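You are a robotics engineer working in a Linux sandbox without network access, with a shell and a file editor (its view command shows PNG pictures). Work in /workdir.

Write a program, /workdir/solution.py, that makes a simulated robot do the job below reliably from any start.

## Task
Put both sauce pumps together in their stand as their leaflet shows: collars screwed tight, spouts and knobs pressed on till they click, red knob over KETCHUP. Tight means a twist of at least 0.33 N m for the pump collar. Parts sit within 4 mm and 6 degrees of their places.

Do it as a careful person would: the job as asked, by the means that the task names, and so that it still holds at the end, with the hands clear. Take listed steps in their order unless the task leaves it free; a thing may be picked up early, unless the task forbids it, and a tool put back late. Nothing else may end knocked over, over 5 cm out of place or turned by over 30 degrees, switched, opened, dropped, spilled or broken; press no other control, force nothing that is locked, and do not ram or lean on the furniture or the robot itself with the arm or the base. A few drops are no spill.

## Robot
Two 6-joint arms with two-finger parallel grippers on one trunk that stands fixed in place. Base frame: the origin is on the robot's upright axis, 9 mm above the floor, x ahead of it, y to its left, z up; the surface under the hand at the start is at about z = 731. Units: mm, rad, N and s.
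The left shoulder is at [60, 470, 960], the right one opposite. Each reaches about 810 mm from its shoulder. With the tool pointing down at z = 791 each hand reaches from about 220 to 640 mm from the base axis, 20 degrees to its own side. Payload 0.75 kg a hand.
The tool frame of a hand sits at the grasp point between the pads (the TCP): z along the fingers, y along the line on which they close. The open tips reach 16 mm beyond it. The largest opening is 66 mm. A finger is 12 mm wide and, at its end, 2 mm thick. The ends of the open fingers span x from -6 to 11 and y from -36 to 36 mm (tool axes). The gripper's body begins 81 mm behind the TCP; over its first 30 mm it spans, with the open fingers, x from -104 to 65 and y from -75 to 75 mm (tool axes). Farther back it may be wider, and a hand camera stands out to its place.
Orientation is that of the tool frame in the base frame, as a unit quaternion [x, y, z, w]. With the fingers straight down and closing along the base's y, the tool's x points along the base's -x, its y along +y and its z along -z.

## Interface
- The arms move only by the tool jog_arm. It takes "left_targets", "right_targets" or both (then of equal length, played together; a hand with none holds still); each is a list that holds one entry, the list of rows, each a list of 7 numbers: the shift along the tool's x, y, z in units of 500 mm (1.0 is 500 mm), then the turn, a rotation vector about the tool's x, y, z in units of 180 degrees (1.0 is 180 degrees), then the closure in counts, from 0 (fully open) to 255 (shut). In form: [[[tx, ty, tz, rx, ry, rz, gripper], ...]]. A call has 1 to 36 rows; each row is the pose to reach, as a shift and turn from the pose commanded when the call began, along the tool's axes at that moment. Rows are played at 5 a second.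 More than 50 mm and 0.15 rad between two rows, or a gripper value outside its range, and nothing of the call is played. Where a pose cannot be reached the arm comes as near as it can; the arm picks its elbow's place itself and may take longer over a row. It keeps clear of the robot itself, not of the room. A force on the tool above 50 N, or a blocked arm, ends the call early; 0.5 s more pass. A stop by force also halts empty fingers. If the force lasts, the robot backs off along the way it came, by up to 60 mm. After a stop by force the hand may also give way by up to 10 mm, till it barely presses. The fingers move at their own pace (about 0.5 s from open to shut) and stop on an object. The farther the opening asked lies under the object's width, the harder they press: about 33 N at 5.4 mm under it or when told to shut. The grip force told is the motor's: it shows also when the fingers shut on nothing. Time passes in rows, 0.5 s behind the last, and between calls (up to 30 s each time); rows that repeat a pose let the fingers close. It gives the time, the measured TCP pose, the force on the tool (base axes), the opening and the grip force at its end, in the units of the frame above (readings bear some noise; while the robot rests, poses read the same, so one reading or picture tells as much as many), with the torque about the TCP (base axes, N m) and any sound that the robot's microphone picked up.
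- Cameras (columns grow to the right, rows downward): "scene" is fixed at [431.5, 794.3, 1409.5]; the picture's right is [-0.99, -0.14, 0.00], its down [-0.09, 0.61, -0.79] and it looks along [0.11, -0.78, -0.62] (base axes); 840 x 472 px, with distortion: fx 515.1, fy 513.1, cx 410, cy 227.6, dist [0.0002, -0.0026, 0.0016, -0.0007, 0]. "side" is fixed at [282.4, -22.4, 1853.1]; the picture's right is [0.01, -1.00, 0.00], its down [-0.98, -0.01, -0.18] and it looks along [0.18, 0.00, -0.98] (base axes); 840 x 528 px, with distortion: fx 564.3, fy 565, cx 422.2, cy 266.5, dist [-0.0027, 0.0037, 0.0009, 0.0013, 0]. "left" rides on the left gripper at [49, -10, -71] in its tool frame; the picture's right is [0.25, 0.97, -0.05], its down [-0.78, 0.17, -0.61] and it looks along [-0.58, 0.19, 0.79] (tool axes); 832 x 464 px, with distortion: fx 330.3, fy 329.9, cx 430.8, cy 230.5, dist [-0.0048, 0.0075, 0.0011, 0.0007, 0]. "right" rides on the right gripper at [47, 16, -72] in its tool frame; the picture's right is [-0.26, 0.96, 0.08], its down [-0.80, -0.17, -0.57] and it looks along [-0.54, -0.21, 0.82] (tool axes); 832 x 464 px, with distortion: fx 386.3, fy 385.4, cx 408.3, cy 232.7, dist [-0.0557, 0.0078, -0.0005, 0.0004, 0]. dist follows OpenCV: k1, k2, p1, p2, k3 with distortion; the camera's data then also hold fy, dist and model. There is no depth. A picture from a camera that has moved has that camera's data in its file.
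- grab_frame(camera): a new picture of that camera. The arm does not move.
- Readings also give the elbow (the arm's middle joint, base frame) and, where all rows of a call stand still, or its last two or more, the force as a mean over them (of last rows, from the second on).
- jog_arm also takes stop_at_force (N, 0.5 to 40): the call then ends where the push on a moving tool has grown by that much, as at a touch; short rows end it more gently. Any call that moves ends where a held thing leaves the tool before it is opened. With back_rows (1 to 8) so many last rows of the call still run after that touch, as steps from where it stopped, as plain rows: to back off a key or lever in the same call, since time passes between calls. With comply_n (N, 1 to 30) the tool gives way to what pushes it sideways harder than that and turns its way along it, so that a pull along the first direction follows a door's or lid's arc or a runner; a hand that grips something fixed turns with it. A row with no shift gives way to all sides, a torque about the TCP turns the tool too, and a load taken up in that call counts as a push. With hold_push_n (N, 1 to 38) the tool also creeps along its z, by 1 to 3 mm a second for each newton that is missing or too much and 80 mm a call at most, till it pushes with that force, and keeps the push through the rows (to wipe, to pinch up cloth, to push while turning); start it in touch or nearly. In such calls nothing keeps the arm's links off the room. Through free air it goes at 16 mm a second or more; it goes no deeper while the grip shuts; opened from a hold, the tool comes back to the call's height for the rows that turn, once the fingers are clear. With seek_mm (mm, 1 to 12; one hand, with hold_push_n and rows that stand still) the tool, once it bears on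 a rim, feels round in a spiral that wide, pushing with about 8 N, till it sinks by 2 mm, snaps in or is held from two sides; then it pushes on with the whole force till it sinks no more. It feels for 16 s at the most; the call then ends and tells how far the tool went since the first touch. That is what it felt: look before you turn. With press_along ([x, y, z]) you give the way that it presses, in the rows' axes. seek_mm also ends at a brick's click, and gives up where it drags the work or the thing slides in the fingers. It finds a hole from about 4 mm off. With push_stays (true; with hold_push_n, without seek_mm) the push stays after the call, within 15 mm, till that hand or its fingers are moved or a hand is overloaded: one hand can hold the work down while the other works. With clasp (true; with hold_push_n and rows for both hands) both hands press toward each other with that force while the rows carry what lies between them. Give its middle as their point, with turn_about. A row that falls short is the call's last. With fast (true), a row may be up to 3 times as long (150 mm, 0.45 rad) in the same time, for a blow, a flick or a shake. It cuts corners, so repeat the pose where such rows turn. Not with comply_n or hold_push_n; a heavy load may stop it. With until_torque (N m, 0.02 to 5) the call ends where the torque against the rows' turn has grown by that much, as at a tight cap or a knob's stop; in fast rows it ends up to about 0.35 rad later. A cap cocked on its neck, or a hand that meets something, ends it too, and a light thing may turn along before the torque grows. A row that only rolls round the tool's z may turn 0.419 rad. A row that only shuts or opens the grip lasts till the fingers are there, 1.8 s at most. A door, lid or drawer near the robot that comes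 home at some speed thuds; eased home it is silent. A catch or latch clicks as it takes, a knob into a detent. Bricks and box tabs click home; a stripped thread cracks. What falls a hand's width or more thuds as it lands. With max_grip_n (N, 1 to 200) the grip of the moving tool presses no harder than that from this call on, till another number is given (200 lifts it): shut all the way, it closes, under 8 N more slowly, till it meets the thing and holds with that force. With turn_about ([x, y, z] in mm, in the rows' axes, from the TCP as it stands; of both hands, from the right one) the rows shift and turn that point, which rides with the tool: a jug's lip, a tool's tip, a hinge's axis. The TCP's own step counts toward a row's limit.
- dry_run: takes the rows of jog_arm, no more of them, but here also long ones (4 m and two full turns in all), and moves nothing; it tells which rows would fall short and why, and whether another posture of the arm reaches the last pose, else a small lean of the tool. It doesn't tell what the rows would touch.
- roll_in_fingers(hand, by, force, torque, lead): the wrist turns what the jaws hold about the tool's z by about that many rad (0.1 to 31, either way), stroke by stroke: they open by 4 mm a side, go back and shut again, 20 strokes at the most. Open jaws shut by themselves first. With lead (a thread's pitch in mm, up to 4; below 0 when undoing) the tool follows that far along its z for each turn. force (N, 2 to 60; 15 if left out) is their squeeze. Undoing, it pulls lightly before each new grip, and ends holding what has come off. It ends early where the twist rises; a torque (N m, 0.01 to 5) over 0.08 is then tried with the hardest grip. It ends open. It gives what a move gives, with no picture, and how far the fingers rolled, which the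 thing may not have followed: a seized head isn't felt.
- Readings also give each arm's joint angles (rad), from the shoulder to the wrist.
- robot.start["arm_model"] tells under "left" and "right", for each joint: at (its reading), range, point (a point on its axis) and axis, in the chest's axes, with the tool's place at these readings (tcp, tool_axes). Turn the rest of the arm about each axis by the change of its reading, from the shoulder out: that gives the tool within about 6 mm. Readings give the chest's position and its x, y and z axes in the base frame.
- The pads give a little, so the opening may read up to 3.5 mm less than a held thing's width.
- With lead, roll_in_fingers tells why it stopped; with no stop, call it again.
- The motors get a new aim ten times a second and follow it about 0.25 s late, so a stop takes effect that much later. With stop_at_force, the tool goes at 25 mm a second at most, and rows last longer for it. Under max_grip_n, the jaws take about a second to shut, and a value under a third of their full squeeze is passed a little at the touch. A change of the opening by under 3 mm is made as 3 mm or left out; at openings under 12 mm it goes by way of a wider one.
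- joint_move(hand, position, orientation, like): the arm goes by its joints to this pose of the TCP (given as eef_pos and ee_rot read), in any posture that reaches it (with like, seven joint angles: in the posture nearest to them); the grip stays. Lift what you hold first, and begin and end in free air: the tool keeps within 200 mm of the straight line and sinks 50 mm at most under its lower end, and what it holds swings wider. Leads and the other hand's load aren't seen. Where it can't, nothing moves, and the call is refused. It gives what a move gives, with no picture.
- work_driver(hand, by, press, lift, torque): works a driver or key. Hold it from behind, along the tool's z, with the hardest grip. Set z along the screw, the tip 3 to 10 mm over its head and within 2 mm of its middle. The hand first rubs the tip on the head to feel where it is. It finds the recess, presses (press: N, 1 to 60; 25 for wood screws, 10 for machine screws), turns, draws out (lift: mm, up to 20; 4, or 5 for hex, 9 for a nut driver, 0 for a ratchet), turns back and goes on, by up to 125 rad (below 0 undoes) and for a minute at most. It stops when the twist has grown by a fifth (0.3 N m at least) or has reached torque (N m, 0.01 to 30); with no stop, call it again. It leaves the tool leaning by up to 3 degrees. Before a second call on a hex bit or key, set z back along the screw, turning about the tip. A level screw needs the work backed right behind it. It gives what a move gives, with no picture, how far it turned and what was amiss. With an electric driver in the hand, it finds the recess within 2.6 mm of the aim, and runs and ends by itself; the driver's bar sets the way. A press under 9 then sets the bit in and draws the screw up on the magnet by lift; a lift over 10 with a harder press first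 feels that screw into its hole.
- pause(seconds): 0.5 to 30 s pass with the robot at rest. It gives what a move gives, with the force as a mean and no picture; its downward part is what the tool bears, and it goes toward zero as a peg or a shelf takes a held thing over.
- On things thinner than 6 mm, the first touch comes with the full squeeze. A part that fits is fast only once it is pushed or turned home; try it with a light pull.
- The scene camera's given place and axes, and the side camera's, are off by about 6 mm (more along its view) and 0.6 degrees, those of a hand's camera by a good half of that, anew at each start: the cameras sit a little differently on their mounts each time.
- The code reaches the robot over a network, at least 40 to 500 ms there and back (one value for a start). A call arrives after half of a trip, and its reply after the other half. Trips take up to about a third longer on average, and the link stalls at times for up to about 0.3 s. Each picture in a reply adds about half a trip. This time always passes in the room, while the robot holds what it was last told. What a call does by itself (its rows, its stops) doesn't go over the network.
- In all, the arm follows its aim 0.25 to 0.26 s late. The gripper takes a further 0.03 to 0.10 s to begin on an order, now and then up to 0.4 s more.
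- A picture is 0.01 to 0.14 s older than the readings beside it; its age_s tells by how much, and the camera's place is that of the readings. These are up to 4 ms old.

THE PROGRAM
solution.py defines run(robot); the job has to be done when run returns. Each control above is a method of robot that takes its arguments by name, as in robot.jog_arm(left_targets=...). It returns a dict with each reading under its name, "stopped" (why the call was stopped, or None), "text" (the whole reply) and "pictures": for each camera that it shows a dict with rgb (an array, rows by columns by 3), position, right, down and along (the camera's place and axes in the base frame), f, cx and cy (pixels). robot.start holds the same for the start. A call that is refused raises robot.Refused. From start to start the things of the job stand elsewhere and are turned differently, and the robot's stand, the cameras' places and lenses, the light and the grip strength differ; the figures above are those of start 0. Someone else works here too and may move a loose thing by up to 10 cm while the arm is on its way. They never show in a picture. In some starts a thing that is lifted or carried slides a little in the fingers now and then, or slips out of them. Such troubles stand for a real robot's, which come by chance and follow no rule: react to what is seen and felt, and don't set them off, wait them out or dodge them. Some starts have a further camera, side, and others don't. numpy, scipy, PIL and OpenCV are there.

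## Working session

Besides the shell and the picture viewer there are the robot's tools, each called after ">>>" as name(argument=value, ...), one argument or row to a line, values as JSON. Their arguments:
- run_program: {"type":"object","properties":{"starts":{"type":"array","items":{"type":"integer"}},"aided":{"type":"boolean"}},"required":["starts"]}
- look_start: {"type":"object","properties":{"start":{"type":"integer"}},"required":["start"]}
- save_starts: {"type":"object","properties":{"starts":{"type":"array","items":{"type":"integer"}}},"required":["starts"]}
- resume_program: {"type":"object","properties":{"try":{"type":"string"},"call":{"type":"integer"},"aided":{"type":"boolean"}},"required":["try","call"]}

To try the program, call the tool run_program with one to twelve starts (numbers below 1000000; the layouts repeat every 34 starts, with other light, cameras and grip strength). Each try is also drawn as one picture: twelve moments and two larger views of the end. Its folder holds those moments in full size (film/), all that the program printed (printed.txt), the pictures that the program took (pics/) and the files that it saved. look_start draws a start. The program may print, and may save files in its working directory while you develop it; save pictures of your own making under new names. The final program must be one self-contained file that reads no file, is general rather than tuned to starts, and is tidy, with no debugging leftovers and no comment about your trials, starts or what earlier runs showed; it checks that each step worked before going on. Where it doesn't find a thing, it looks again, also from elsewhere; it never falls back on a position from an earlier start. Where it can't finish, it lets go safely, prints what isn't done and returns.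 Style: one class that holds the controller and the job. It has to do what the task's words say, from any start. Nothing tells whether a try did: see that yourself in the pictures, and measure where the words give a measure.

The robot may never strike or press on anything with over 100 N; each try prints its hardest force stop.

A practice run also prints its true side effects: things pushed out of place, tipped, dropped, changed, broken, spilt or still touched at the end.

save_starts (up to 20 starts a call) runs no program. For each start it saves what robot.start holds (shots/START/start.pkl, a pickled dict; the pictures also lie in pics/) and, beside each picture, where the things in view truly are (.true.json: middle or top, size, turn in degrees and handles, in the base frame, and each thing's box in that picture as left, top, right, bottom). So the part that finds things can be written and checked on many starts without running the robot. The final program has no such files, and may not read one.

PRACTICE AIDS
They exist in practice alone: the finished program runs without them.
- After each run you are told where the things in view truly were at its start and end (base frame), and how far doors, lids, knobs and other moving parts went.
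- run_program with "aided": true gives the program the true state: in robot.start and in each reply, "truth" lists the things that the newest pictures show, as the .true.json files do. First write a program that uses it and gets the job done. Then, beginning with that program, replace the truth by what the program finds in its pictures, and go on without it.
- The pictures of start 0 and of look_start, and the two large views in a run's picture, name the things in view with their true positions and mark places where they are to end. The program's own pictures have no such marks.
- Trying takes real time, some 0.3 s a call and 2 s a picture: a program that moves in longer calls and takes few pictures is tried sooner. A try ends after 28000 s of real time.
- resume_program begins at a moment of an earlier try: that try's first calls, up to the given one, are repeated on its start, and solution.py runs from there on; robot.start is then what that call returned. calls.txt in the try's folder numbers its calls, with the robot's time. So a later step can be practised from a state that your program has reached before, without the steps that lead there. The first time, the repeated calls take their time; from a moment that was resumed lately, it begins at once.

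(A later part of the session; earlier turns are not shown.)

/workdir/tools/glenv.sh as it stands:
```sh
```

```bash
cd /workdir && cat code/f_move.py
```

```text
    # ----------------------------------------------------------------------------------------------- moving

    def note_pose(self, arm, reading, q):
        arm.reading, arm.q = reading, joints(arm.shoulder, reading, q)[0] if abs(q[4]) > .05 else q

    def listen(self, reply):
        self.clicks += any(sound in reply.get("text", "").partition("heard")[2] for sound in ("click", "snap"))
        return reply

    def note(self, reply):
        for arm in self.arms:
            at, quaternion, angles, arm.width, arm.force, arm.moment = (np.array(reply[f"{arm.hand}_{name}"]) for name in (
                "eef_pos", "ee_rot", "joint angles", "gripper_width", "contact_force", "moment"))
            self.note_pose(arm, pose(Rotation.from_quat(quaternion).as_matrix(), at),
                           np.delete(angles, 2) * np.where([1, 0, 0, 1, 0, 1], -SIDE[arm.hand], 1))
        self.moves += 1
        self.listen(reply)

    def play(self, arm, aims, pushing=False):
        """Sets the fingers, then commands the tool through poses; those of a push may lie out of reach."""
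        rows, arm.last_opening = [arm.aim] * (1 + 2 * (arm.opening != arm.last_opening)), arm.opening
        for aim in aims:
            last, step = rows[-1], gap(rows[-1], aim)
            count = int(max(norm(step[:3]) / .14, norm(step[3:]) / 47)) + 1
            rows += [nudged(last, step * (k + 1) / count) for k in range(count)]
        while len(rows) > 1:
            steps = gap(np.eye(4), inverse(arm.aim) @ np.array(rows[1:37]))
            steps = steps[np.cumsum(norm(steps[:, :3]) > 2.9) == 0]
            targets = np.c_[steps[:, 3:] / 500, steps[:, :3] / np.pi, [round(255 - 255 * arm.opening / WIDE_OPEN)] * len(steps)]
            reply = self.robot.jog_arm(**{f"{arm.hand}_targets": [targets.tolist()]}, max_grip_n=arm.squeeze)
            self.note(reply)
            rows = rows[len(steps):]
            arm.aim = rows[0]
            if reply["stopped"] or "out of reach" in reply["text"] or norm((arm.aim - arm.reading)[:3, 3]) > 80:
                for each in self.arms:
                    each.aim, each.in_step = each.reading, False
                if pushing and not reply["stopped"]:
                    return
                raise RuntimeError(f"the {arm.hand} arm was {reply['stopped'] or 'left short of its aim'}")

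    def drive(self, arm, path, push=None):
        """Takes the joints along a path, making up for sag and friction; in touch, with a push (N) at the tips."""
        if not arm.in_step:
            self.hop(arm, arm.q)
        path = np.array(path) - self.offsets[arm.slot]
        (sag, play), steps, ways = sag_and_play(path), np.diff(np.r_[arm.q[None], path], axis=0), [np.zeros(6)]
        moving = np.abs(steps).sum(0) > LEAST_MOVE
        for step in steps:
            ways.append(np.clip(ways[-1] + 2 * step / LEAST_MOVE, -1, 1) * moving)
        aims = path - sag + ways[1:] * play + arm.trim
        if push is not None:
            aims += [np.r_[np.cross(apply(links(arm.shoulder, q)[3], TIPS), push), push] @ joint_twists(arm.shoulder, q)
                     / STIFFNESS for q, push in zip(path, np.broadcast_to(push, (len(path), 3)))]
        self.play(arm, links(arm.shoulder, np.r_[aims, aims[-1:]])[3], push is not None)
        if push is None and abs(arm.q[4]) > .15:
            free = span(links(arm.shoulder, path[-1])[3], arm.reading, 100) < 4
            arm.trim = np.clip(.85 * arm.trim + .3 * (path[-1] - arm.q) * moving * free, -.25 * DEG, .25 * DEG)

    def reach(self, arm, T, near=None):
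        return joints(arm.shoulder, T @ inverse(arm.tool.T), self.angles(arm) if near is None else near)

    def trace(self, arm, tools):
        """The joint angles that take the tool on through a row of poses."""
        path = [self.angles(arm)]
        for T in tools:
            path.append(self.reach(arm, T, path[-1])[0].clip(JOINT_LOW - .06, JOINT_HIGH + .06))
        if span(links(arm.shoulder, path[-1])[3] @ arm.tool.T, tools[-1]) > 1 + span(tools[0], tools[-1]) / 8:
            raise RuntimeError(f"the {arm.hand} arm does not reach that far")
        return path[1:]

    def glide(self, arm, T, pace=10, push=None):
        """Moves the tool in a straight line, by about so many mm a row; gives the step that is then missing."""
        here = self.pose_of(arm.tool)
        self.drive(arm, self.trace(arm, nudged(here, np.outer(eased(span(here, T) / pace), gap(here, T)))), push)
        return gap(self.pose_of(arm.tool), T)

    def close_in(self, arm, T, within=1., pace=10):
        """Glides and corrects until the tool is within so many mm of the pose; tells whether the way was free."""
        for _ in range(4):
            missing = self.glide(arm, T, pace)
            if norm(missing * [60, 60, 60, 1, 1, .5]) < within:
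                return True
            if norm(missing[3:]) > 7:
                break
        return norm(missing[3:]) < 3.5

    def wiggle(self, arm, T):
        """Presses lightly toward a pose while the tool circles, so that a part slips off a rim and into its hole."""
        angles = np.arange(18) * .8
        circle = np.c_[np.cos(angles), np.sin(angles), 0 * angles] * np.interp(angles, [0, 10, angles[-1]], [1, 3, 0])[:, None]
        self.drive(arm, self.trace(arm, shifted(T, circle)), -Z)

    def open_to(self, arm, opening):
        arm.opening = min(opening, WIDE_OPEN)
        self.play(arm, [])

    def room(self, tools, balls, obstacles, far):
        """For each solid and each tool pose, how far it stays from balls that ride with the tool, up to far."""
        groups = np.pad(balls, ((0, -len(balls) % 16), (0, 0)), "edge").reshape(-1, 16, 4).astype("f")
        centres, found = groups[..., :3].mean(1), [np.full(len(tools), far, "f")]
        reach = (norm(groups[..., :3] - centres[:, None]) + groups[..., 3]).max(1) + far
        for shape, W, size in obstacles:
            M = (inverse(W) @ tools / size).astype("f")
            coarse = apply(M, centres).astype("f")
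            for body in SOLIDS[shape]:
                i, j = np.nonzero(distance_to(body, coarse) * size < reach)
                if len(i):
                    points = groups[j, :, :3] @ M[i, :3, :3].swapaxes(1, 2) + M[i, None, :3, 3]
                    found.append(found[0].copy())
                    np.minimum.at(found[-1], i, (distance_to(body, points) * size - groups[j, :, 3]).min(1))
        return np.array(found)

    def obstacles(self, but=None):
        return [("platform", np.eye(4), 1), ("ground", self.pose_of(self.mat), self.scale)] + [
            (frame.shape, self.pose_of(frame), self.scale) for frame in self.frames
            if frame.shape in SOLIDS and frame.known and frame is not but and not (frame.parent and frame.parent.arm)]

    def clearance(self, part, poses, obstacles, far):
        """How near a part comes to some obstacles at any of some poses, up to far."""
        return self.room(poses, np.insert(part.kind.cloud * self.scale, 3, 0, axis=1), obstacles, far).min()

    def load(self, arm):
        """Balls round a hand and what it holds, in the tool's frame."""
        balls = hand_balls(max(arm.width, arm.opening))
        if arm.held:
            balls = np.r_[balls, np.insert(apply(scaled(arm.held.T, self.scale), arm.held.kind.cloud), 3, 3, axis=1)]
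        return balls

    def apart(self, arm, path, others):
        """For each posture of an arm, how far it stays from the other arm in any of its postures."""
        found = []
        for one, postures in ((arm, path), (arm.other, others)):
            balls = [(0, 0, -5, 40), (0, 40, -70, 55), (0, -40, -70, 55), (40, 0, -90, 42), (-70, 0, -120, 50),
                     (0, 0, -135, 50), (0, 0, -200, 55)]
            if one.held:
                balls.append((*apply(one.held.T, one.held.kind.shape.middle), one.held.kind.shape.radius))
            balls, (_, fore, _, tool) = np.array(balls), links(one.shoulder, np.array(postures))
            found += [np.concatenate([apply(tool, balls[:, :3]), apply(fore, np.outer([60, 150, 230], X))], 1),
                      np.r_[balls[:, 3], 55, 55, 55]]
        own, radii, theirs, their_radii = found
        return (norm(own[:, :, None, None] - theirs) - radii[:, None, None] - their_radii).min((1, 2, 3))

    def routes(self, arm, start, goal):
        """Ways from one posture to another, the plainest first."""
        def raised(q, height):
            tool = links(arm.shoulder, q)[3][:3, 3]
            return q - np.eye(6)[1] * max(height - tool[2], 0) / max(norm(tool - arm.shoulder), 300)

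        heights = links(arm.shoulder, np.array([start, goal]))[3][:, 2, 3]
        for height in heights.min() + np.array([0, 30, 60, 100, 140, 190, 250, 320]):
            yield [start, raised(start, height), raised((start + goal) / 2, height), raised(goal, height), goal]
        for number in range(60):
            via = [raised(q, height + self.random.uniform(20, 200)) + self.random.normal(0, number / 300, 6)
                   for q, height in zip((start, goal), heights)]
            between = arm.parked + self.random.random() * ((via[0] + via[1]) / 2 - arm.parked)
            yield np.clip([start, via[0], between, via[1], goal], JOINT_LOW + [0, 0, .35, 0, 0, 0], JOINT_HIGH)

    def travel(self, arm, goal, other_is_busy=False):
        """Takes an arm to a posture on a way that keeps clear of everything; the other arm makes room unless it is busy."""
        if arm.opening > arm.last_opening:
            wanted, arm.opening = arm.opening, arm.last_opening
            self.get_clear(arm, 10 + (wanted - arm.opening) / 2)
            arm.opening = wanted
        start, balls, obstacles, best = self.angles(arm), self.load(arm), self.obstacles(), (np.inf,)
        if norm(goal - start) < .01:
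            return
        for stops in self.routes(arm, start, goal):
            path = joint_line(stops, .018)
            tools = links(arm.shoulder, path)[3]
            room, way = self.room(tools, balls, obstacles, 30).min(0), np.r_[0, np.cumsum(span(tools[1:], tools[:-1], 100))]
            need = np.minimum(min(room[0], 8) - 2 + .2 * way, min(room[-1], 8) - 2 + .2 * (way[-1] - way)).clip(None, 28)
            lack = ((need - room) / (need.clip(0) + 6)).max(initial=0)
            if room.min() >= min(room[0], room[-1], 5) - 2:
                best = min(best, (way[-1] + 1500 * lack, path, room), key=lambda found: found[0])
            if not lack:
                break
        if not np.isfinite(best[0]):
            raise RuntimeError(f"the {arm.hand} arm finds no free way")
        _, path, room = best
        gaps = self.apart(arm, path, [self.angles(arm.other)])
        if gaps.min() < min(gaps[0] - 3, 15) and goal is not arm.parked:
            if other_is_busy:
                return
            self.park(arm.other)
        changes = np.diff(path, axis=0)
        stretched_wrist = (np.abs(path[1:, 4]) < .2) & (norm(changes[:, 3:]) > .003)
        cuts = np.diff(stretched_wrist) | stretched_wrist[1:] & (norm(np.diff(changes, axis=0)) > .01)
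        for leg in np.split(np.arange(len(changes)), np.flatnonzero(cuts) + 1):
            if stretched_wrist[leg[0]]:
                with contextlib.suppress(self.robot.Refused):
                    self.hop(arm, path[leg[-1] + 1] - self.offsets[arm.slot])
                    continue
            self.cruise(arm, path[leg[0]:leg[-1] + 2], room[leg[0]:leg[-1] + 2])

    def cruise(self, arm, path, room):
        """Drives along a path, slowly at its ends, with a part in hand and where there is little room."""
        tools = links(arm.shoulder, path)[3]
        steps = np.maximum(span(tools[1:], tools[:-1], 335), 200 * np.abs(np.diff(path, axis=0)).max(1)) + 1e-6
        way = np.cumsum(steps) - steps / 2
        pace = np.minimum(5 * np.sqrt(np.minimum(way, steps.sum() - way)), 5 + 1.3 * np.minimum(room[1:], room[:-1]).clip(0))
        rows = np.r_[0, np.cumsum(steps / pace.clip(None, 26 if arm.held else 50))]
        marks = np.linspace(0, rows[-1], int(rows[-1]) + 2)[1:]
        self.drive(arm, np.transpose([np.interp(marks, rows, angles) for angles in path.T]))

    def hop(self, arm, q):
        """An absolute move by the joints: it passes a stretched wrist, and afterward the commanded pose is known exactly."""
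        aim = links(arm.shoulder, q - sag_and_play(q)[0])[3]
        like = np.insert(q * np.where([1, 0, 0, 1, 0, 1], -SIDE[arm.hand], 1), 2, 0)
        self.note(self.robot.joint_move(hand=arm.hand, position=aim[:3, 3].tolist(), like=like.tolist(),
                                        orientation=Rotation.from_matrix(aim[:3, :3]).as_quat().tolist()))
        arm.aim, arm.in_step = aim, span(links(arm.shoulder, q)[3], arm.reading) < 30
        if not arm.in_step:
            raise RuntimeError(f"the {arm.hand} arm was held up")

    def park(self, arm):
        self.travel(arm, arm.parked)

    def make_room(self, arm, postures):
        if self.apart(arm, postures, [self.angles(arm.other)]).min() < 15:
            self.park(arm.other)

    def watch(self, arm, point, others=(), rise=30, nearest=170):
        """Puts an empty hand where its camera sees a point from about so many degrees above, clear of the other's postures."""
        if arm.held:
            return False
        radial, others = np.arctan2(*(point - arm.shoulder)[1::-1]), [*others, self.angles(arm.other)]
        aside, above, distance = (grid.ravel() for grid in np.meshgrid(
            np.arange(-60, 61, 15), np.arange(15, 76, 10), nearest + np.array([0, 40, 90, 160])))
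        R = tool_axes(radial + aside * DEG, (52 - above) * DEG)
        eyes = point - R @ arm.mount[:3, 2] * distance[:, None]
        postures, margin = self.reach(arm, pose(R, eyes - R @ arm.mount[:3, 3]), np.zeros(6))
        cost = np.abs(aside) / 40 + np.abs(above - rise) / 15 + distance / 60 + 99 * (margin < .03)
        arm.opening, tools = WIDE_OPEN, links(arm.shoulder, postures)[3]
        cost += 99 * (self.room(tools, self.load(arm), self.obstacles(), 30).min(0) < 28)
        cost += (99 if len(others) > 1 else 2) * (self.apart(arm, postures, others) < 18)
        ring = point + 14 * np.array([X, Y, -X, -Y, 0 * Z])
        bodies = [(MESHES[shape], scaled(W, size)) for shape, W, size in self.obstacles() if shape in MESHES]
        bodies += [(MESHES["finger"], self.pose_of(finger)) for finger in arm.other.fingers]
        for k in itertools.takewhile(lambda k: cost[k] < min(cost.min() + 9, 60), np.argsort(cost)):
            to_camera = inverse(tools[k] @ arm.mount)
            points = apply(to_camera, ring)
            cost[k] += (cast([(shape, to_camera @ W) for shape, W in bodies], points / points[:, 2:])[0]
                        < points[:, 2] - 30).sum() + self.random.random() / 2 - 9
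        if cost.min() > 50:
            return False
        self.travel(arm, postures[cost.argmin()], len(others) > 1)
        return span(tools[cost.argmin()], self.pose_of(arm.tool)) < 40
```

```bash
cd /workdir && cat tools/x_screw.py; cat tools/env.sh; ls runs | tail -30
```

```text
self=c;collar=[p for p in c.parts if p.shape=='collar' and p.bay and not p.home][0]
swing, pivot = self.widest_swing(collar), self.pose_of(collar)[:3, 3]
arm, first, last = swing.arm, swing.first, swing.last
def tool_at(azimuth):return pose(about(Z, azimuth), pivot) @ swing.grip
def lid():
    t=[t for t in R.truth or [] if 'lid' in t['name']]
    t=min(t,key=lambda t:norm(np.array(t['centre'])-pivot)) if t else None
    return t and (t['centre'],t['yaw'],t['tilt'])
def sweep(start,end,squeeze=0,pace=.115,push=2,tag=''):
    arm.opening, arm.squeeze = 0 if squeeze else 58 * self.scale, squeeze or FULL_SQUEEZE
    self.drive(arm, self.trace(arm, tool_at(start + (end - start) * eased(abs(end - start) / pace))), -push * Z if squeeze else None)
    R.say('X',tag,round((end - start) / DEG), squeeze,push, arm.force, arm.width, gap(tool_at(end), self.pose_of(arm.tool)) / ([DEG]*3 + [1] * 3),lid())
def shut(s):arm.squeeze=s;self.open_to(arm,0);R.say('X shut',gap(tool_at(first), self.pose_of(arm.tool))[3:])
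def look():
    self.stir(collar.parent);self.loosen(collar, (1, 1, 0, .5, .5, 1.2));self.look(arm.hand);pivot[2] = self.pose_of(collar)[2, 3];R.say('X h',round(collar.T[2,3]-12.3,1),collar.parent.fit)
arm.opening, arm.jaws = 58 * self.scale, np.array([[58, 48.6]])
middle = (first+last)/2
self.make_room(arm, self.reach(arm, tool_at(np.linspace(first, last, 5)), BENT)[0])
self.travel(arm, self.reach(arm, backed(tool_at(middle), 30), BENT)[0])
self.look(arm.hand);pivot=self.pose_of(collar)[:3, 3]
self.close_in(arm, tool_at(middle), 1.3)
az=np.linspace(first,last,5)
sweep(middle,first)
for a,b in zip(az,az[1:]):sweep(a,b,tag='free')
for s,p in((12,2),(200,8)):
    sweep(last,first);shut(s)
    for a,b in zip(az,az[1:]):sweep(a,b,s,push=p,tag='quarter')
    look()
for s,p,pace in((200,8,.115),(200,8,.115),(12,2,.06),(12,2,.06),(12,2,.115),(12,2,.115)):
    sweep(last,first);shut(s);sweep(first,last,s,pace,p,tag=f'pace{pace}');look()
for _ in range(3):
    sweep(last,first);sweep(first,middle,12,tag='noshut');look();sweep(middle,last)
. /workdir/tools/glenv.sh
export LP_NUM_THREADS=0 OPENBLAS_NUM_THREADS=1 MALLOC_MMAP_THRESHOLD_=1000000000 MALLOC_TRIM_THRESHOLD_=1000000000
bgrun(){ python -c "import subprocess,sys;subprocess.Popen(sys.argv[2:],stdout=open(sys.argv[1],'w'),stderr=subprocess.STDOUT,stdin=subprocess.DEVNULL,start_new_session=True,preexec_fn=lambda:__import__('os').nice(15))" "$@"; }
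waittrain(){ for i in $(seq 1 114); do pgrep -f "python3.13 tools/train.py" >/dev/null || break; sleep 5; done; }
train2(){ rm -f /dev/shm/n*.bin; bgrun /tmp/train11.log python tools/train.py "$@"; sleep 3; bgrun /tmp/train12.log python tools/train.py "$@"; }
export PYTHONPATH=$PYTHONPATH:/workdir/tools:/workdir/build
tr_(){ awk -v a=$2 -v b=$3 '$1>=a && $1<=b' $(python -c "import view;print(view.folder('$1'))")/trace.txt | grep -v " trace \|  -> (\[" | sed -E 's/ +/ /g;s/\[ /[/g;s/^ ?([0-9]+) [0-9.]+/\1/;s/ \([0-9.]+s\)//;s/ left / L /;s/ right / R /' | cut -c1-${4:-150}; }
ts_(){ tr_ $1 $2 $3 200 | grep -v "^[0-9]* travel\|^[0-9]* watch\|^[0-9]* find .* 0.00 \|^[0-9]* approach \| withdraw \|^[0-9]* -> \|^[0-9]* carry\|^[0-9]* choose" | awk '/glide/{sub(/\] \[[^]]*\] F/,"] F");sub(/Mz [^ ]* /,"")} {print}' | cut -c1-${4:-130}; }
mock_(){ for n in "$@"; do echo "$n: $(python tools/mock.py $n 2>&1 | uniq -c | tr -s ' ' | sed 's/^ 1 //;s/Both pumps.*/OK/' | tr '\n' ' ' | cut -c1-260)"; done; }
026_start166
027_start171
027_start172
027_start174
027_start175
028_start173
028_start182
028_start193
028_start202
029_start176
029_start177
029_start178
029_start180
029_start184
029_start187
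029_start191
029_start200
030_start204
030_start206
030_start209
030_start212
030_start214
030_start215
030_start218
030_start220
030_start223
030_start226
030_start232
030_start233
031_start215
```

```bash
cd /workdir && . tools/env.sh && echo '{"minutes":110,"patience":220}' > dev.json && grep " X" runs/031_start215/trace.txt | sed -E 's/ +/ /g;s/\[ /[/g' | cut -c1-190 | grep -v "X  *[0-9-]* 0 2 " | head -70
```

```text
 597 1091.8 X free -23 0 2 [11.9 7.8 -1.5] 55.9 [-0.2 -0.1 0.5 0.8 0.5 -0.6] ([565.0, -53.0, 851.0], -86.0, 0)
 598 1093.7 X free -23 0 2 [11. 7.9 -2.7] 55.9 [-0.1 -0. 0.2 1.5 -1.3 -0.9] ([565.0, -53.0, 851.0], -86.0, 0)
 599 1095.7 X free -23 0 2 [-8.6 -7.1 1.9] 55.9 [-0.1 -0.1 0.2 1.2 -1.2 0.2] ([565.0, -53.0, 851.0], -86.0, 0)
 600 1097.9 X free -23 0 2 [-2.2 -4.1 1. ] 55.9 [-0.2 -0.1 -0. 0.4 -0.5 1.2] ([565.0, -53.0, 851.0], -86.0, 0)
 602 1103.8 X shut [-0.7 1.9 0.4]
 603 1105.7 X quarter -23 12 2 [10.4 7. 0.8] 46.2 [0.1 0.1 0.2 -0.3 1. -0. ] ([565.0, -53.0, 851.0], -88.0, 0)
 604 1107.7 X quarter -23 12 2 [10.9 8. -0.6] 46.2 [0.2 -0.2 -0. 0.1 0.7 -0.4] ([565.0, -53.0, 851.0], -88.0, 0)
 605 1109.7 X quarter -23 12 2 [-7.9 -8.3 2.6] 46.2 [-0.2 -0. 0.1 0. 0.4 -0.5] ([564.0, -53.0, 851.0], -88.0, 0)
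 606 1111.7 X quarter -23 12 2 [-8.1 -9.1 0.2] 46.2 [-0. 0.1 0.1 0.1 -0.3 -0.8] ([564.0, -53.0, 851.0], -88.0, 0)
 607 1111.7 X h 9.6 0.9397590361445783
 609 1119.1 X shut [-0.5 1.5 -2.8]
 610 1121.1 X quarter -23 200 8 [10.2 6.7 5. ] 45.7 [-0.2 0.3 -0. -1.6 0.3 -3.4] ([563.0, -54.0, 851.0], -86.0, 0)
 611 1123.1 X quarter -23 200 8 [8.8 5.6 4.7] 45.7 [-0.2 0.4 -0. -1.5 -0.1 -3.3] ([563.0, -54.0, 851.0], -86.0, 0)
 612 1125.0 X quarter -23 200 8 [-7.4 -7.3 8. ] 45.7 [-0.2 0.8 -0.2 -0.7 -0.3 -3.9] ([563.0, -54.0, 851.0], -86.0, 0)
 613 1127.0 X quarter -23 200 8 [-7.5 -9. 7. ] 45.7 [-0.1 0.3 0. -0.2 -0.9 -3.9] ([563.0, -54.0, 851.0], -86.0, 0)
 614 1127.0 X h 8.9 0.9484536082474226
 616 1134.8 X shut [-0. 2. 0.7]
 617 1138.7 X pace0.115 -92 200 8 [-7.3 -9.8 8.4] 45.1 [-0.2 0.2 -0.1 0.1 -1.2 -0.9] ([563.0, -54.0, 851.0], -86.0, 0)
 618 1138.7 X h 7.9 0.9534883720930233
 620 1146.3 X shut [0.3 0.8 -0.4]
 621 1150.3 X pace0.115 -92 200 8 [-6.8 -8.1 8.6] 44.9 [-0.2 -0.1 0.1 0.4 -0.4 -1.8] ([565.0, -53.0, 851.0], -87.0, 0)
 622 1150.3 X h 7.2 0.9292929292929293
 624 1158.7 X shut [-1. -0.5 -6.3]
 625 1165.3 X pace0.06 -92 12 2 [-8.6 -10.2 0.7] 44.9 [-0.5 0.3 0.1 -1.6 -0.6 -6.5] ([564.0, -54.0, 852.0], -87.0, 1)
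 626 1165.3 X h 7.0 0.7478260869565218
 628 1173.0 X shut [-0.8 0.2 -3.8]
 629 1179.8 X pace0.06 -92 12 2 [0.2 -1.7 0.5] 44.9 [-0.2 0.3 0. -0.3 -0.5 -5.9] ([564.0, -53.0, 851.0], -87.0, 0)
 630 1179.8 X h 5.9 0.9626168224299065
 632 1187.1 X shut [-0.2 0.5 -0.2]
 633 1191.6 X pace0.115 -92 12 2 [-8.2 -10.4 1.7] 45.1 [-0.3 0.1 -0.2 0.1 -0.9 -1.3] ([565.0, -54.0, 851.0], -87.0, 0)
 634 1191.6 X h 5.0 0.9789473684210527
 636 1199.0 X shut [-0.6 -0.5 -3.8]
 637 1203.2 X pace0.115 -92 12 2 [1.6 1. 2.4] 45.2 [-0.3 0.4 0.3 -0.8 -0.7 -5. ] ([564.0, -54.0, 851.0], -86.0, 0)
 638 1203.2 X h 4.2 0.9357798165137615
 640 1213.1 X noshut -46 12 2 [9.1 7.5 0.7] 45.1 [-0.1 0. 0.1 0.2 -0.4 -0.6] ([565.0, -54.0, 851.0], -86.0, 0)
 641 1213.1 X h 3.7 0.9659090909090909
 644 1224.6 X noshut -46 12 2 [6.5 4.4 -1.2] 46.1 [-0.3 0.6 0.2 -1.8 -0.4 -5.2] ([563.0, -55.0, 851.0], -86.0, 0)
 645 1224.6 X h 3.4 0.9207920792079208
 648 1236.5 X noshut -46 12 2 [13.2 9.8 -0.8] 45.2 [-0.5 0.8 0.2 -1.2 0.2 -6.6] ([562.0, -55.0, 852.0], -86.0, 0)
 649 1236.5 X h 3.4 0.875
```

```bash
cd /workdir && cat code/e_know.py
```

```text
# -------------------------------------------------------------------------------------------------- the job

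FAINT, PLAIN = .2, .45
HASTY, THOROUGH = 1, 14
TIGHT, VERY_TIGHT = .42, .6
PASSING, SLIDING = (.2, .2, .2, .6, .6, .6), (.6, 2.6, .6, .8, .25, .8)


class PumpAssembly:
    """Knows where things are, moves the arms and does the job.

    All that has a place is a frame in one tree: parts hang from the mat, from the part that they sit in or from a
    hand. One Kalman filter holds these frames, the common scale of the parts and the offsets of the joints.
    A step that goes wrong raises RuntimeError and is tried again from what is then seen.
    """

    def __init__(self, robot):
        self.robot, self.net, self.random = robot, load_net(), np.random.default_rng(0)
        self.frames, self.parts, self.views, self.arms, self.cameras, self.seated = [], [], [], [], {}, {}
        self.offsets, self.moves, self.clicks = np.r_[-.03, np.zeros(12)], 0, 0
        self.balances, self.surveyed, self.troubled, self.wanted = {}, False, False, None
        self.P = np.diag(np.r_[.04, np.tile([.6, .5, .6, 1.7, 1.7, 4], 2) * DEG] ** 2)
        self.mat = self.add_frame(None, np.eye(4), np.zeros(6), "mat")
        self.stand = self.add_part(STAND, (0, 0, .2, .7, .7, 0))
        self.landmarks = [self.mat] + [self.add_frame(self.mat, np.eye(4), (0, 0, 0, 1.5, 1.5, 0), f"holder{number}")
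                                       for number in range(len(HOLDERS))]
        self.add_frame(self.mat, pose(about(Y, .52), (165, 0, 0)), shape="leaflets")
        for number, hand in enumerate(HANDS):
            self.arms.append(Record(hand=hand, shoulder=np.array([60., 470 * SIDE[hand], 960]), opening=WIDE_OPEN,
                                    slot=slice(1 + 6 * number, 7 + 6 * number), trim=np.zeros(6),
                                    parked=np.array([-.1 * SIDE[hand], -.45, 1.95, 0, 1.25, 0]), aim=None,
                                    in_step=False, held=None, squeeze=FULL_SQUEEZE, last_opening=WIDE_OPEN))
        self.note(robot.start)
        for arm, other in zip(self.arms, self.arms[::-1]):
            arm.other, arm.last_seen = other, arm.reading
            arm.tool = self.add_frame(None, np.eye(4), PASSING, arm=arm)
            arm.fingers = [self.add_frame(arm.tool, np.eye(4), shape="finger") for _ in range(2)]
            arm.mount = inverse(arm.reading) @ camera_pose(robot.start["pictures"][arm.hand])
            self.cameras[arm.hand] = self.add_frame(arm.tool, arm.mount, (.35, .35, .35, 3, 3, 4))
        for name, picture in robot.start["pictures"].items():
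            self.balances[name] = white_balance(picture["rgb"])
            if name not in HANDS:
                self.cameras[name] = self.add_frame(None, camera_pose(picture), (.5, .5, .5, 7, 7, 7))

    # ------------------------------------------------------------------------------------- where things are

    @property
    def scale(self):
        return np.exp(self.offsets[0])

    def add_frame(self, parent, T, spread=None, shape=None, arm=None):
        frame = Record(parent=parent, T=T, shape=shape, arm=arm, slot=None, known=True, number=len(self.frames),
                       scales=shape not in (None, "finger"))
        self.frames.append(frame)
        if spread is not None:
            frame.slot, self.P = slice(len(self.P), len(self.P) + 6), np.pad(self.P, (0, 6))
            self.loosen(frame, spread)
        return frame

    def add_part(self, kind, spread):
        part = self.add_frame(self.mat, np.eye(4), spread, kind.name)
        vars(part).update(kind=kind, known=kind is STAND, bay=None, fit=None, doubted=False, home=False,
                          picks=0, misses=0, missed=[], shunned=0, red=.3)
        self.parts.append(part)
        return part

    def blur(self, frame, spread):
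        """Makes a frame more unsure by a spread (degrees, mm); a held part turns about the grip."""
        root = np.diag(np.multiply(spread, [DEG] * 3 + [1] * 3))
        if frame.scales and frame.parent and frame.parent.arm:
            root[3:, :3] = skew(TIPS / 2 - frame.T[:3, 3]) @ root[:3, :3]
        self.P[frame.slot, frame.slot] += root @ root.T

    def loosen(self, frame, spread, keep=0.):
        """Makes a frame as unsure as the spread says, keeping a share of what was known."""
        self.P[frame.slot] *= keep
        self.P[:, frame.slot] *= keep
        self.blur(frame, np.multiply(spread, np.sqrt(1 - keep ** 2)))

    def size(self, frame):
        return self.scale if frame and frame.scales else 1

    def angles(self, arm):
        return arm.q + self.offsets[arm.slot]

    def base_of(self, frame):
        if frame.parent:
            return self.pose_of(frame.parent)
        return links(frame.arm.shoulder, self.angles(frame.arm))[3] if frame.arm else np.eye(4)

    def pose_of(self, frame):
        return self.base_of(frame) @ stretched(frame.T, self.size(frame.parent))

    def in_world(self, frame, T):
        return self.pose_of(frame) @ stretched(T, self.size(frame))

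    def in_frame(self, frame, W):
        return stretched(inverse(self.pose_of(frame)) @ W, 1 / self.size(frame))

    def hang(self, part, parent, spread):
        part.T, part.parent = self.in_frame(parent, self.pose_of(part)), parent
        self.loosen(part, spread)

    def twists(self, frame):
        """How a frame turns and shifts, about the origin, with each of the filter's unknowns."""
        J, base = self.twists(frame.parent) if frame.parent else np.zeros((6, len(self.P))), self.base_of(frame)
        R, shift = base[:3, :3], base[:3, :3] @ frame.T[:3, 3] * self.size(frame.parent)
        if frame.arm:
            J[:, frame.arm.slot] = joint_twists(frame.arm.shoulder, self.angles(frame.arm))
        if frame.parent and frame.parent.scales:
            J[3:, 0] += shift
        if frame.slot:
            J[:, frame.slot] = np.block([[R, 0 * R], [skew(base[:3, 3] + shift) @ R, R * self.size(frame.parent)]])
        return J

    def belief(self):
        return self.offsets, [frame.T for frame in self.frames], self.P.copy()

    def believe(self, belief, step=None):
        self.offsets, poses, self.P = belief[0], belief[1], belief[2].copy()
        for frame, T in zip(self.frames, poses):
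            frame.T = nudged(T, step[frame.slot]) if frame.slot and step is not None else T
        if step is not None:
            self.offsets = self.offsets + step[:len(self.offsets)]

    # ---------------------------------------------------------------------------------------------- looking

    def in_sight(self, view):
        """The frames that a view may show, and their meshes and poses in its camera."""
        to_camera, frames, items = inverse(self.pose_of(view.camera)), [], []
        for frame in self.frames:
            if frame.shape and frame.known and (view.moves == self.moves or not frame.parent or not frame.parent.arm):
                shape, M = MESHES[frame.shape], scaled(to_camera @ self.pose_of(frame), self.size(frame))
                middle = apply(M, shape.middle)
                if (np.abs(middle[:2]) < middle[2] * view.centre * 1.1 / view.focal + 1.7 * shape.radius).all():
                    frames.append(frame)
                    items.append((shape, M))
        return frames, items

    def fit(self, views, wanted, shaken=False):
        """Fits all that is unsure to the outlines of some frames; gives (points matched, points due) for each.

        The sides of a long part count only as far as its ends match too.
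        """
        start, step, numbers = self.belief(), np.zeros(len(self.P)), {frame.number for frame in wanted}
        if shaken:
            step = self.random.multivariate_normal(step, self.P, check_valid="ignore", method="eigh")
            self.believe(start, step)
        for cooling in .55 ** np.arange(12):
            H, g, widest, tally = np.zeros_like(self.P), np.zeros_like(step), 0, np.zeros((len(self.frames), 4))
            for view in views:
                frames, items = self.in_sight(view)
                which = [k for k, frame in enumerate(frames) if frame.number in numbers
                         and (frame.shape != "finger" or frame.parent is view.camera.parent)]
                edge, C = outline(items, view.focal, 9, which), self.pose_of(view.camera)
                slope = np.c_[edge.normal, -(edge.normal * edge.P[:, :2]).sum(1) / edge.P[:, 2]] @ C[:3, :3].T
                zoom = view.focal / edge.P[:, 2]
                rows = np.c_[np.cross(apply(C, edge.P), slope), slope] * zoom[:, None]
                spread, moves, camera = np.zeros(len(rows)), {}, self.twists(view.camera)
                for k in np.unique(edge.item):
                    A, own = self.twists(frames[k]) - camera, edge.item == k
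                    A[3:, 0] -= C[:3, :3] @ items[k][1][:3, 3] * frames[k].scales
                    spread[own], moves[k] = np.sqrt(np.abs((rows[own] @ (A @ self.P @ A.T) * rows[own]).sum(1))), A
                spread, grain = np.minimum(spread, 25) * cooling, np.hypot(.6, .2 * zoom)
                offset, trust, hidden = edge_offsets(view, edge, 2.5 * spread + 4 * grain)
                weight = trust / (1 + (offset / (1.5 * grain + 1.2 * spread)) ** 2) ** 2 / (grain ** 2 + spread ** 2 / 10)
                for k, A in moves.items():
                    own = edge.item == k
                    terms = np.c_[rows[own], offset[own], grain[own]]
                    S = terms.T @ (terms * weight[own, None]) * 25 / (25 + own.sum())
                    S -= np.outer(S[7], S[7]) / (S[7, 7] + 6)
                    H, g = H + A.T @ S[:6, :6] @ A, g + A.T @ S[:6, 6]
                    marks, M = own & ~hidden & [(trust > 0) & (np.abs(offset) < 2 * grain), own], items[k][1]
                    ends = (np.abs((edge.P - M[:3, 3]) @ M[:3, 1]) > 90 * self.scale ** 2) & (frames[k].shape in LONG)
                    tally[frames[k].number] += np.r_[marks, marks & ends].sum(1)
                    widest = max(widest, np.median(spread[own] / grain[own]))
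            P = np.linalg.solve(np.eye(len(H)) + self.P @ H, self.P)
            step = P @ (g + H @ step)
            self.believe(start, step)
            if widest < .6 and cooling < 1:
                break
        self.P, (matched, due, ends_matched, ends_due) = (P + P.T) / 2, tally.T
        return np.c_[np.minimum(matched, 2.5 * due * (ends_matched + 1) / (ends_due + 1)), due]

    def take_in(self, pictures):
        """Corrects what is known by new pictures, and notes which parts do not show where they should."""
        views = [develop(self.net, picture) for picture in pictures.values()]
        for view, name in zip(views, pictures):
            view.camera, view.moves = self.cameras[name], self.moves
        wanted, fingers = self.landmarks + self.parts, []
        for arm in self.arms:
            if arm.hand in pictures:
                self.note_pose(arm, camera_pose(pictures[arm.hand]) @ inverse(arm.mount), arm.q)
            keep, arm.last_seen = np.exp(-span(arm.last_seen, arm.reading) / 150), arm.reading
            arm.tool.T = nudged(np.eye(4), gap(np.eye(4), arm.tool.T) * keep)
            self.loosen(arm.tool, PASSING, keep)
            for finger, side in zip(arm.fingers, (np.eye(4), MIRROR)):
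                finger.T = side @ pose(at=Y * arm.width / 2)
            fingers += arm.fingers * (not self.surveyed)
        start, tries = self.belief(), []
        while len(tries) < (2 if self.surveyed else 12) and not any(found.quality > .62 for found in tries):
            matched, due = self.fit(views, wanted + fingers, bool(tries)).T
            quality = sum(matched[frame.number] for frame in wanted) / (sum(due[frame.number] for frame in wanted) + 10)
            tries.append(Record(quality=quality, belief=self.belief(), matched=matched, due=due))
            self.believe(start)
        best = max(tries, key=lambda found: found.quality)
        for part in self.parts:
            part.fit = best.matched[part.number] / best.due[part.number] if best.due[part.number] >= 20 else None
        amiss = [part.number for part in self.parts if part.fit is not None and part.fit < .3]
        if amiss and self.surveyed:
            self.fit(views, [frame for frame in wanted if frame.number not in amiss])
        elif best.quality > .4 or self.surveyed:
            self.believe(best.belief)
        else:
            return 0
        for view in views:
            view.camera = Record(parent=self.mat, T=self.in_frame(self.mat, self.pose_of(view.camera)), slot=None,
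                                 arm=None)
        self.views = self.views[-11:] + views
        return best.quality

    def pictures(self, *cameras):
        taken = {name: self.listen(self.robot.grab_frame(camera=name))["pictures"][name] for name in cameras}
        return {name: dict(picture, rgb=cv2.transform(picture["rgb"], self.balances[name])) for name, picture in taken.items()}

    def look(self, *cameras):
        """Takes pictures in; a loose part that does not show at its place is followed if it plainly stands nearby."""
        self.take_in(self.pictures(*cameras))
        for part in self.parts * self.surveyed:
            if part.parent is self.mat and part.bay is None and part.fit is not None:
                was, belief, part.doubted = part.T, self.belief(), part.fit < FAINT
                if part.doubted and self.find(part, self.views[-len(cameras):], HASTY) > PLAIN and part.flat:
                    part.doubted = norm((part.T - was)[:3, 3]) > 150
                if part.doubted:
                    self.believe(belief)
                    part.known, part.fit = True, 0

    def inspect(self, part, *cameras):
        """Looks at a part and tells whether it may be there; where it shows badly, poses farther off are tried."""
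        def score(poses):
            return likeness(part.kind, self.in_frame(self.mat, self.in_world(part.parent, poses)), views)

        self.look(*cameras)
        views, loose = self.views[-len(cameras):], part.parent is self.mat
        if part.fit is not None and part.fit < PLAIN:
            tries, former = [(part.fit, self.belief())], score(part.T)
            self.loosen(part, (2.5, 12, 2.5, 5, 1, 5) if part.parent.arm else (5, 5, 8, 4, 4, 1 if loose else 4))
            start = self.belief()
            poses = nudged(part.T, 1.5 * self.random.multivariate_normal(np.zeros(6), self.P[part.slot, part.slot], 1000))
            slides = np.outer(range(-100, 101, 20) if part.shape in LONG else [0], Y)
            for part.T in [*part.T @ pose(at=slides), *poses[np.argsort(-score(poses))[:4]]]:
                matched, due = self.fit(views, [part])[part.number]
                if matched > max(PLAIN, part.fit + .15) * (due + 5) and score(part.T) > former - .1:
                    tries.append((matched / (due + 5), self.belief()))
                self.believe(start)
            part.fit, best = max(tries, key=lambda found: found[0])
            self.believe(best)
        return part.fit is None or part.fit > FAINT or not loose and score(part.T) > .3

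    def ground(self, points, margin=0):
        """The height of the mat or the table under points of the mat's frame."""
        return np.where((np.abs(points[..., :2] + (19.9, 0)) + margin < (159.9, 410.2)).all(-1), 0, TABLE_Z)

    def unexplained(self, kind, view):
        """A view without those labels of a kind of part that known parts explain, and with the depth of what is built."""
        worth, labels, C, (frames, items) = kind.worth, view.labels.copy(), view.camera.T, self.in_sight(view)
        rows, columns = np.nonzero(worth[labels] > .5)
        rays, taken = rays_through(view, rows, columns), np.zeros_like(labels)
        landing = apply(C, rays * -C[2, 3] / np.minimum(rays @ C[2, :3], -.01)[:, None])
        taken[rows, columns] = cast([item for item in items if worth[item[0].labels].max() > .5], rays)[1]
        taken = (cv2.dilate(taken, np.ones((9, 9)))[rows, columns] > 0) | (np.abs(landing[:, :2] + (40, 0)) > (350, 620)).any(1)
        labels[rows[taken], columns[taken]] = BEYOND
        border = cv2.morphologyEx(labels, cv2.MORPH_GRADIENT, np.ones((5, 5)))[rows, columns] > 0
        hints = self.random.permutation(np.flatnonzero(border & ~taken))[::2][:40]
        pieces = np.searchsorted(kind.pieces, ALIKE[labels[rows[hints], columns[hints]]])
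        sights = np.c_[0 * rays + C[:3, 3], rays @ C[:3, :3].T, labels[rows, columns]][~taken]
        grid = np.mgrid[4:labels.shape[0]:8, 4:labels.shape[1]:8]
        built = [item for frame, item in zip(frames, items) if frame is self.stand or getattr(frame, "bay", None) is not None]
        coarse = cast(built, rays_through(view, *grid.reshape(2, -1)))[0].reshape(grid[0].shape).astype("f")
        depth = np.where(worth[labels] > .5, *(
            cv2.resize(grown(coarse, None), labels.shape[::-1], interpolation=cv2.INTER_NEAREST)
            for grown in (cv2.dilate, cv2.erode)))
        labels[np.isin(labels, STAND.shape.labels) & (worth[labels] < 0)] = L.room
        return Record(**{**vars(view), "labels": labels, "depth": depth}, sights=sights, hints=rays[hints, :2], pieces=pieces)

    def scatter(self, kind, sights, count):
        """Random poses of a kind of part, each on a line of sight that shows its label; the first ones rest on the ground."""
        origin, ray, label = np.split(self.random.choice(sights, count), [3, 6], axis=1)
        leans = self.random.normal(size=(count, 3)) * self.random.choice([.15, .4, 1.5], (count, 1))
        leans[:1200] = 0
        poses = pose(turn(leans) @ about(Z, self.random.uniform(0, 2 * np.pi, count))) @ self.random.choice(kind.rests, count)
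        poses = shifted(poses, -apply(poses, kind.corners.reshape(-1, 3))[..., 2:].min(1) * Z)
        dot = kind.dots[(self.random.random((count, len(kind.dots))) + (kind.names == label)).argmax(1)]
        dot, fall = (poses @ pose(at=dot))[:, :3, 3], np.minimum(ray[:, 2:], -.02)
        level = np.where(np.arange(count) < 900, self.ground(origin + ray * (dot - origin)[:, 2:] / fall),
                         TABLE_Z + 140 * self.random.random(count) ** 2)
        return shifted(poses, origin + ray * (level[:, None] + (dot - origin)[:, 2:]) / fall - dot)

    def guesses(self, kind, views, effort=THOROUGH):
        """Place by place, likely poses (in the mat's frame) of a kind of part among the pixels that nothing known explains."""
        def score(poses):
            points = apply(poses, kind.corners.reshape(-1, 3)[::3])
            rests = np.interp((points[..., 2] - self.ground(points)).min(1), [-30, -2, 3, 20],
                              [-1, 0, 0, -.4 if kind.name == "ball" else -.05])
            return likeness(kind, poses, views) + coverage(kind, poses, views) + rests * len(views)

        def climb(poses):
            for size in .7 ** np.arange(9):
                steps = self.random.normal(0, size, (len(poses), 16, 6)) * np.repeat([.25, 1 + kind.shape.radius / 9], 3)
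                steps[:, 0], steps[:, 2::2] = 0, steps[:, 2::2] * [.2, .2, 1, 1, 1, .2]
                tries = nudged(poses[:, None] @ middle, steps) @ inverse(middle)
                scores = score(tries.reshape(-1, 4, 4)).reshape(len(poses), -1)
                poses = tries[np.arange(len(poses)), scores.argmax(1)][np.argsort(-scores.max(1))]
                poses = distinct(kind, poses, .3, int(5 + 14 * effort * size ** 2))
            return poses

        views, effort = [self.unexplained(kind, view) for view in views], max(round(effort / len(views)), 1)
        sights, middle = np.concatenate([view.sights for view in views]), pose(at=kind.dots.mean(0))
        if len(sights) < 12:
            return
        berths = [self.berth(kind, bay) for bay in kind.bays]
        poses = np.r_[self.scatter(kind, sights, 1500 * effort),
                      [self.in_frame(self.mat, self.in_world(berth.host, berth.T)) for berth in berths]]
        poses, turned = poses[np.argsort(-score(poses))], turned_round(kind, kind.rests)
        quarters = (middle @ pose(Rotation.create_group("O").as_matrix()) @ inverse(middle))[:24 * (effort > 1)]
        for _ in range(4):
            best = climb(distinct(kind, poses[:99 * effort], .4, 12 * effort))
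            foot = ((best[0] - turned) @ middle)[:, :3, 3] * [1, 1, 0] + apply(best[0], kind.shape.V)[:, 2].min() * Z
            near = climb(np.r_[shifted(turned, foot), best, best[0] @ quarters])
            scores = score(near)
            yield near[scores > max(.9 * scores[0], .3)]
            poses = poses[np.argsort(norm(((poses - best[0]) @ middle)[:, :2, 3]) < 50, kind="stable")]

    def find(self, part, views, effort=THOROUGH):
        """Seeks a part in some views, anywhere but in mid-air; tells how well it fits there.

        A hollow part has the same outline upside down, so that is believed only if it fits much better.
        """
        self.hang(part, self.mat, np.zeros(6))
        former, part.known, tries = [part.T] if part.known else [], False, [(0, part.T)]
        for poses in itertools.chain([former], self.guesses(part.kind, views, effort)):
            for part.T in poses:
                for _ in range(2):
                    part.known = True
                    self.loosen(part, (5, 5, 6, 3, 3, 2.5))
                    matched, due = self.fit(views, [part])[part.number]
                    lower = shifted(self.pose_of(part), np.outer([-4, -8, -12], Z))
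                    if matched > .3 * (due + 15) and self.clearance(part, lower, self.obstacles(part), 1) < 0:
                        tries.append((matched / (due + 15), part.T))
                    if not .15 < matched / (due + 15) < .75:
                        break
            part.known = False
            if max(found[0] for found in tries) > .6:
                break
        part.fit, part.T = max(tries, key=lambda found: found[0] - .18 * (found[1][2, 2] < -.5))
        part.known = bool(part.fit > 0)
        self.lay(part, 1.5)
        if part.known and part.kind.name == "knob":
            part.red = self.redness(part, L.knob)
        return part.fit

    def lay(self, part, slack):
        """Takes a loose part not to sink into the ground, and to rest flat on it if it nearly does."""
        kind, points = part.kind, apply(part.T, part.kind.shape.V)
        sunk = (self.ground(points, 6) - points[:, 2]).max()
        part.T, part.flat = shifted(part.T, max(sunk - 1.2 * (kind.name != "ball"), 0) * Z), False
        middle = apply(part.T, kind.shape.middle)
        if kind.name == "ball":
            part.T, part.flat = pose(at=middle - kind.shape.middle), sunk > -3
            return self.loosen(part, (0, 0, 0, slack, slack, 1))
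        if kind.turns == ROUND:
            part.T = part.T @ pose(about(Z, np.arctan2(part.T[2, 1], part.T[2, 0])))
        for up in kind.rests[:2, 2, :3] if kind.name == "spout" else [*kind.rests[:, 2, :3], -Z]:
            flat = swung(part.T, aligning(part.T[:3, :3] @ up, Z), middle)
            air, rocking = apply(flat, kind.shape.V)[:, 2].min() - self.ground(middle), .3 if abs(up[2]) > .99 else 1
            if part.T[2, :3] @ up > .9 and span(flat, part.T, max(kind.shape.radius, 40)) < 3.5 and abs(air) < 3:
                part.T, part.flat = shifted(flat, -air * Z), True
                return self.loosen(part, (rocking, rocking, slack, slack, slack, .5))
        return self.loosen(part, (2.5, 2.5, 1.5 * slack, slack, slack, 1))

    def redness(self, frame, label, side=0):
        """How red the pixels with a label are on a frame, or on its one side."""
        colours = [np.zeros((0, 3))]
        for view in self.views:
            rows, columns = np.nonzero(view.labels == label)
            rays, M = rays_through(view, rows, columns), inverse(self.in_frame(frame, self.pose_of(view.camera)))
            depth, _, owner = cast([(MESHES[frame.shape], M)], rays)
            colours.append(view.rgb[rows, columns][(owner == 0) & (apply(inverse(M), rays * depth[:, None])[:, 1] * side >= 0)])
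        red, green, _ = np.concatenate(colours).T
        return np.median((red - green) / (red + green + 1)) if len(red) else 0
```

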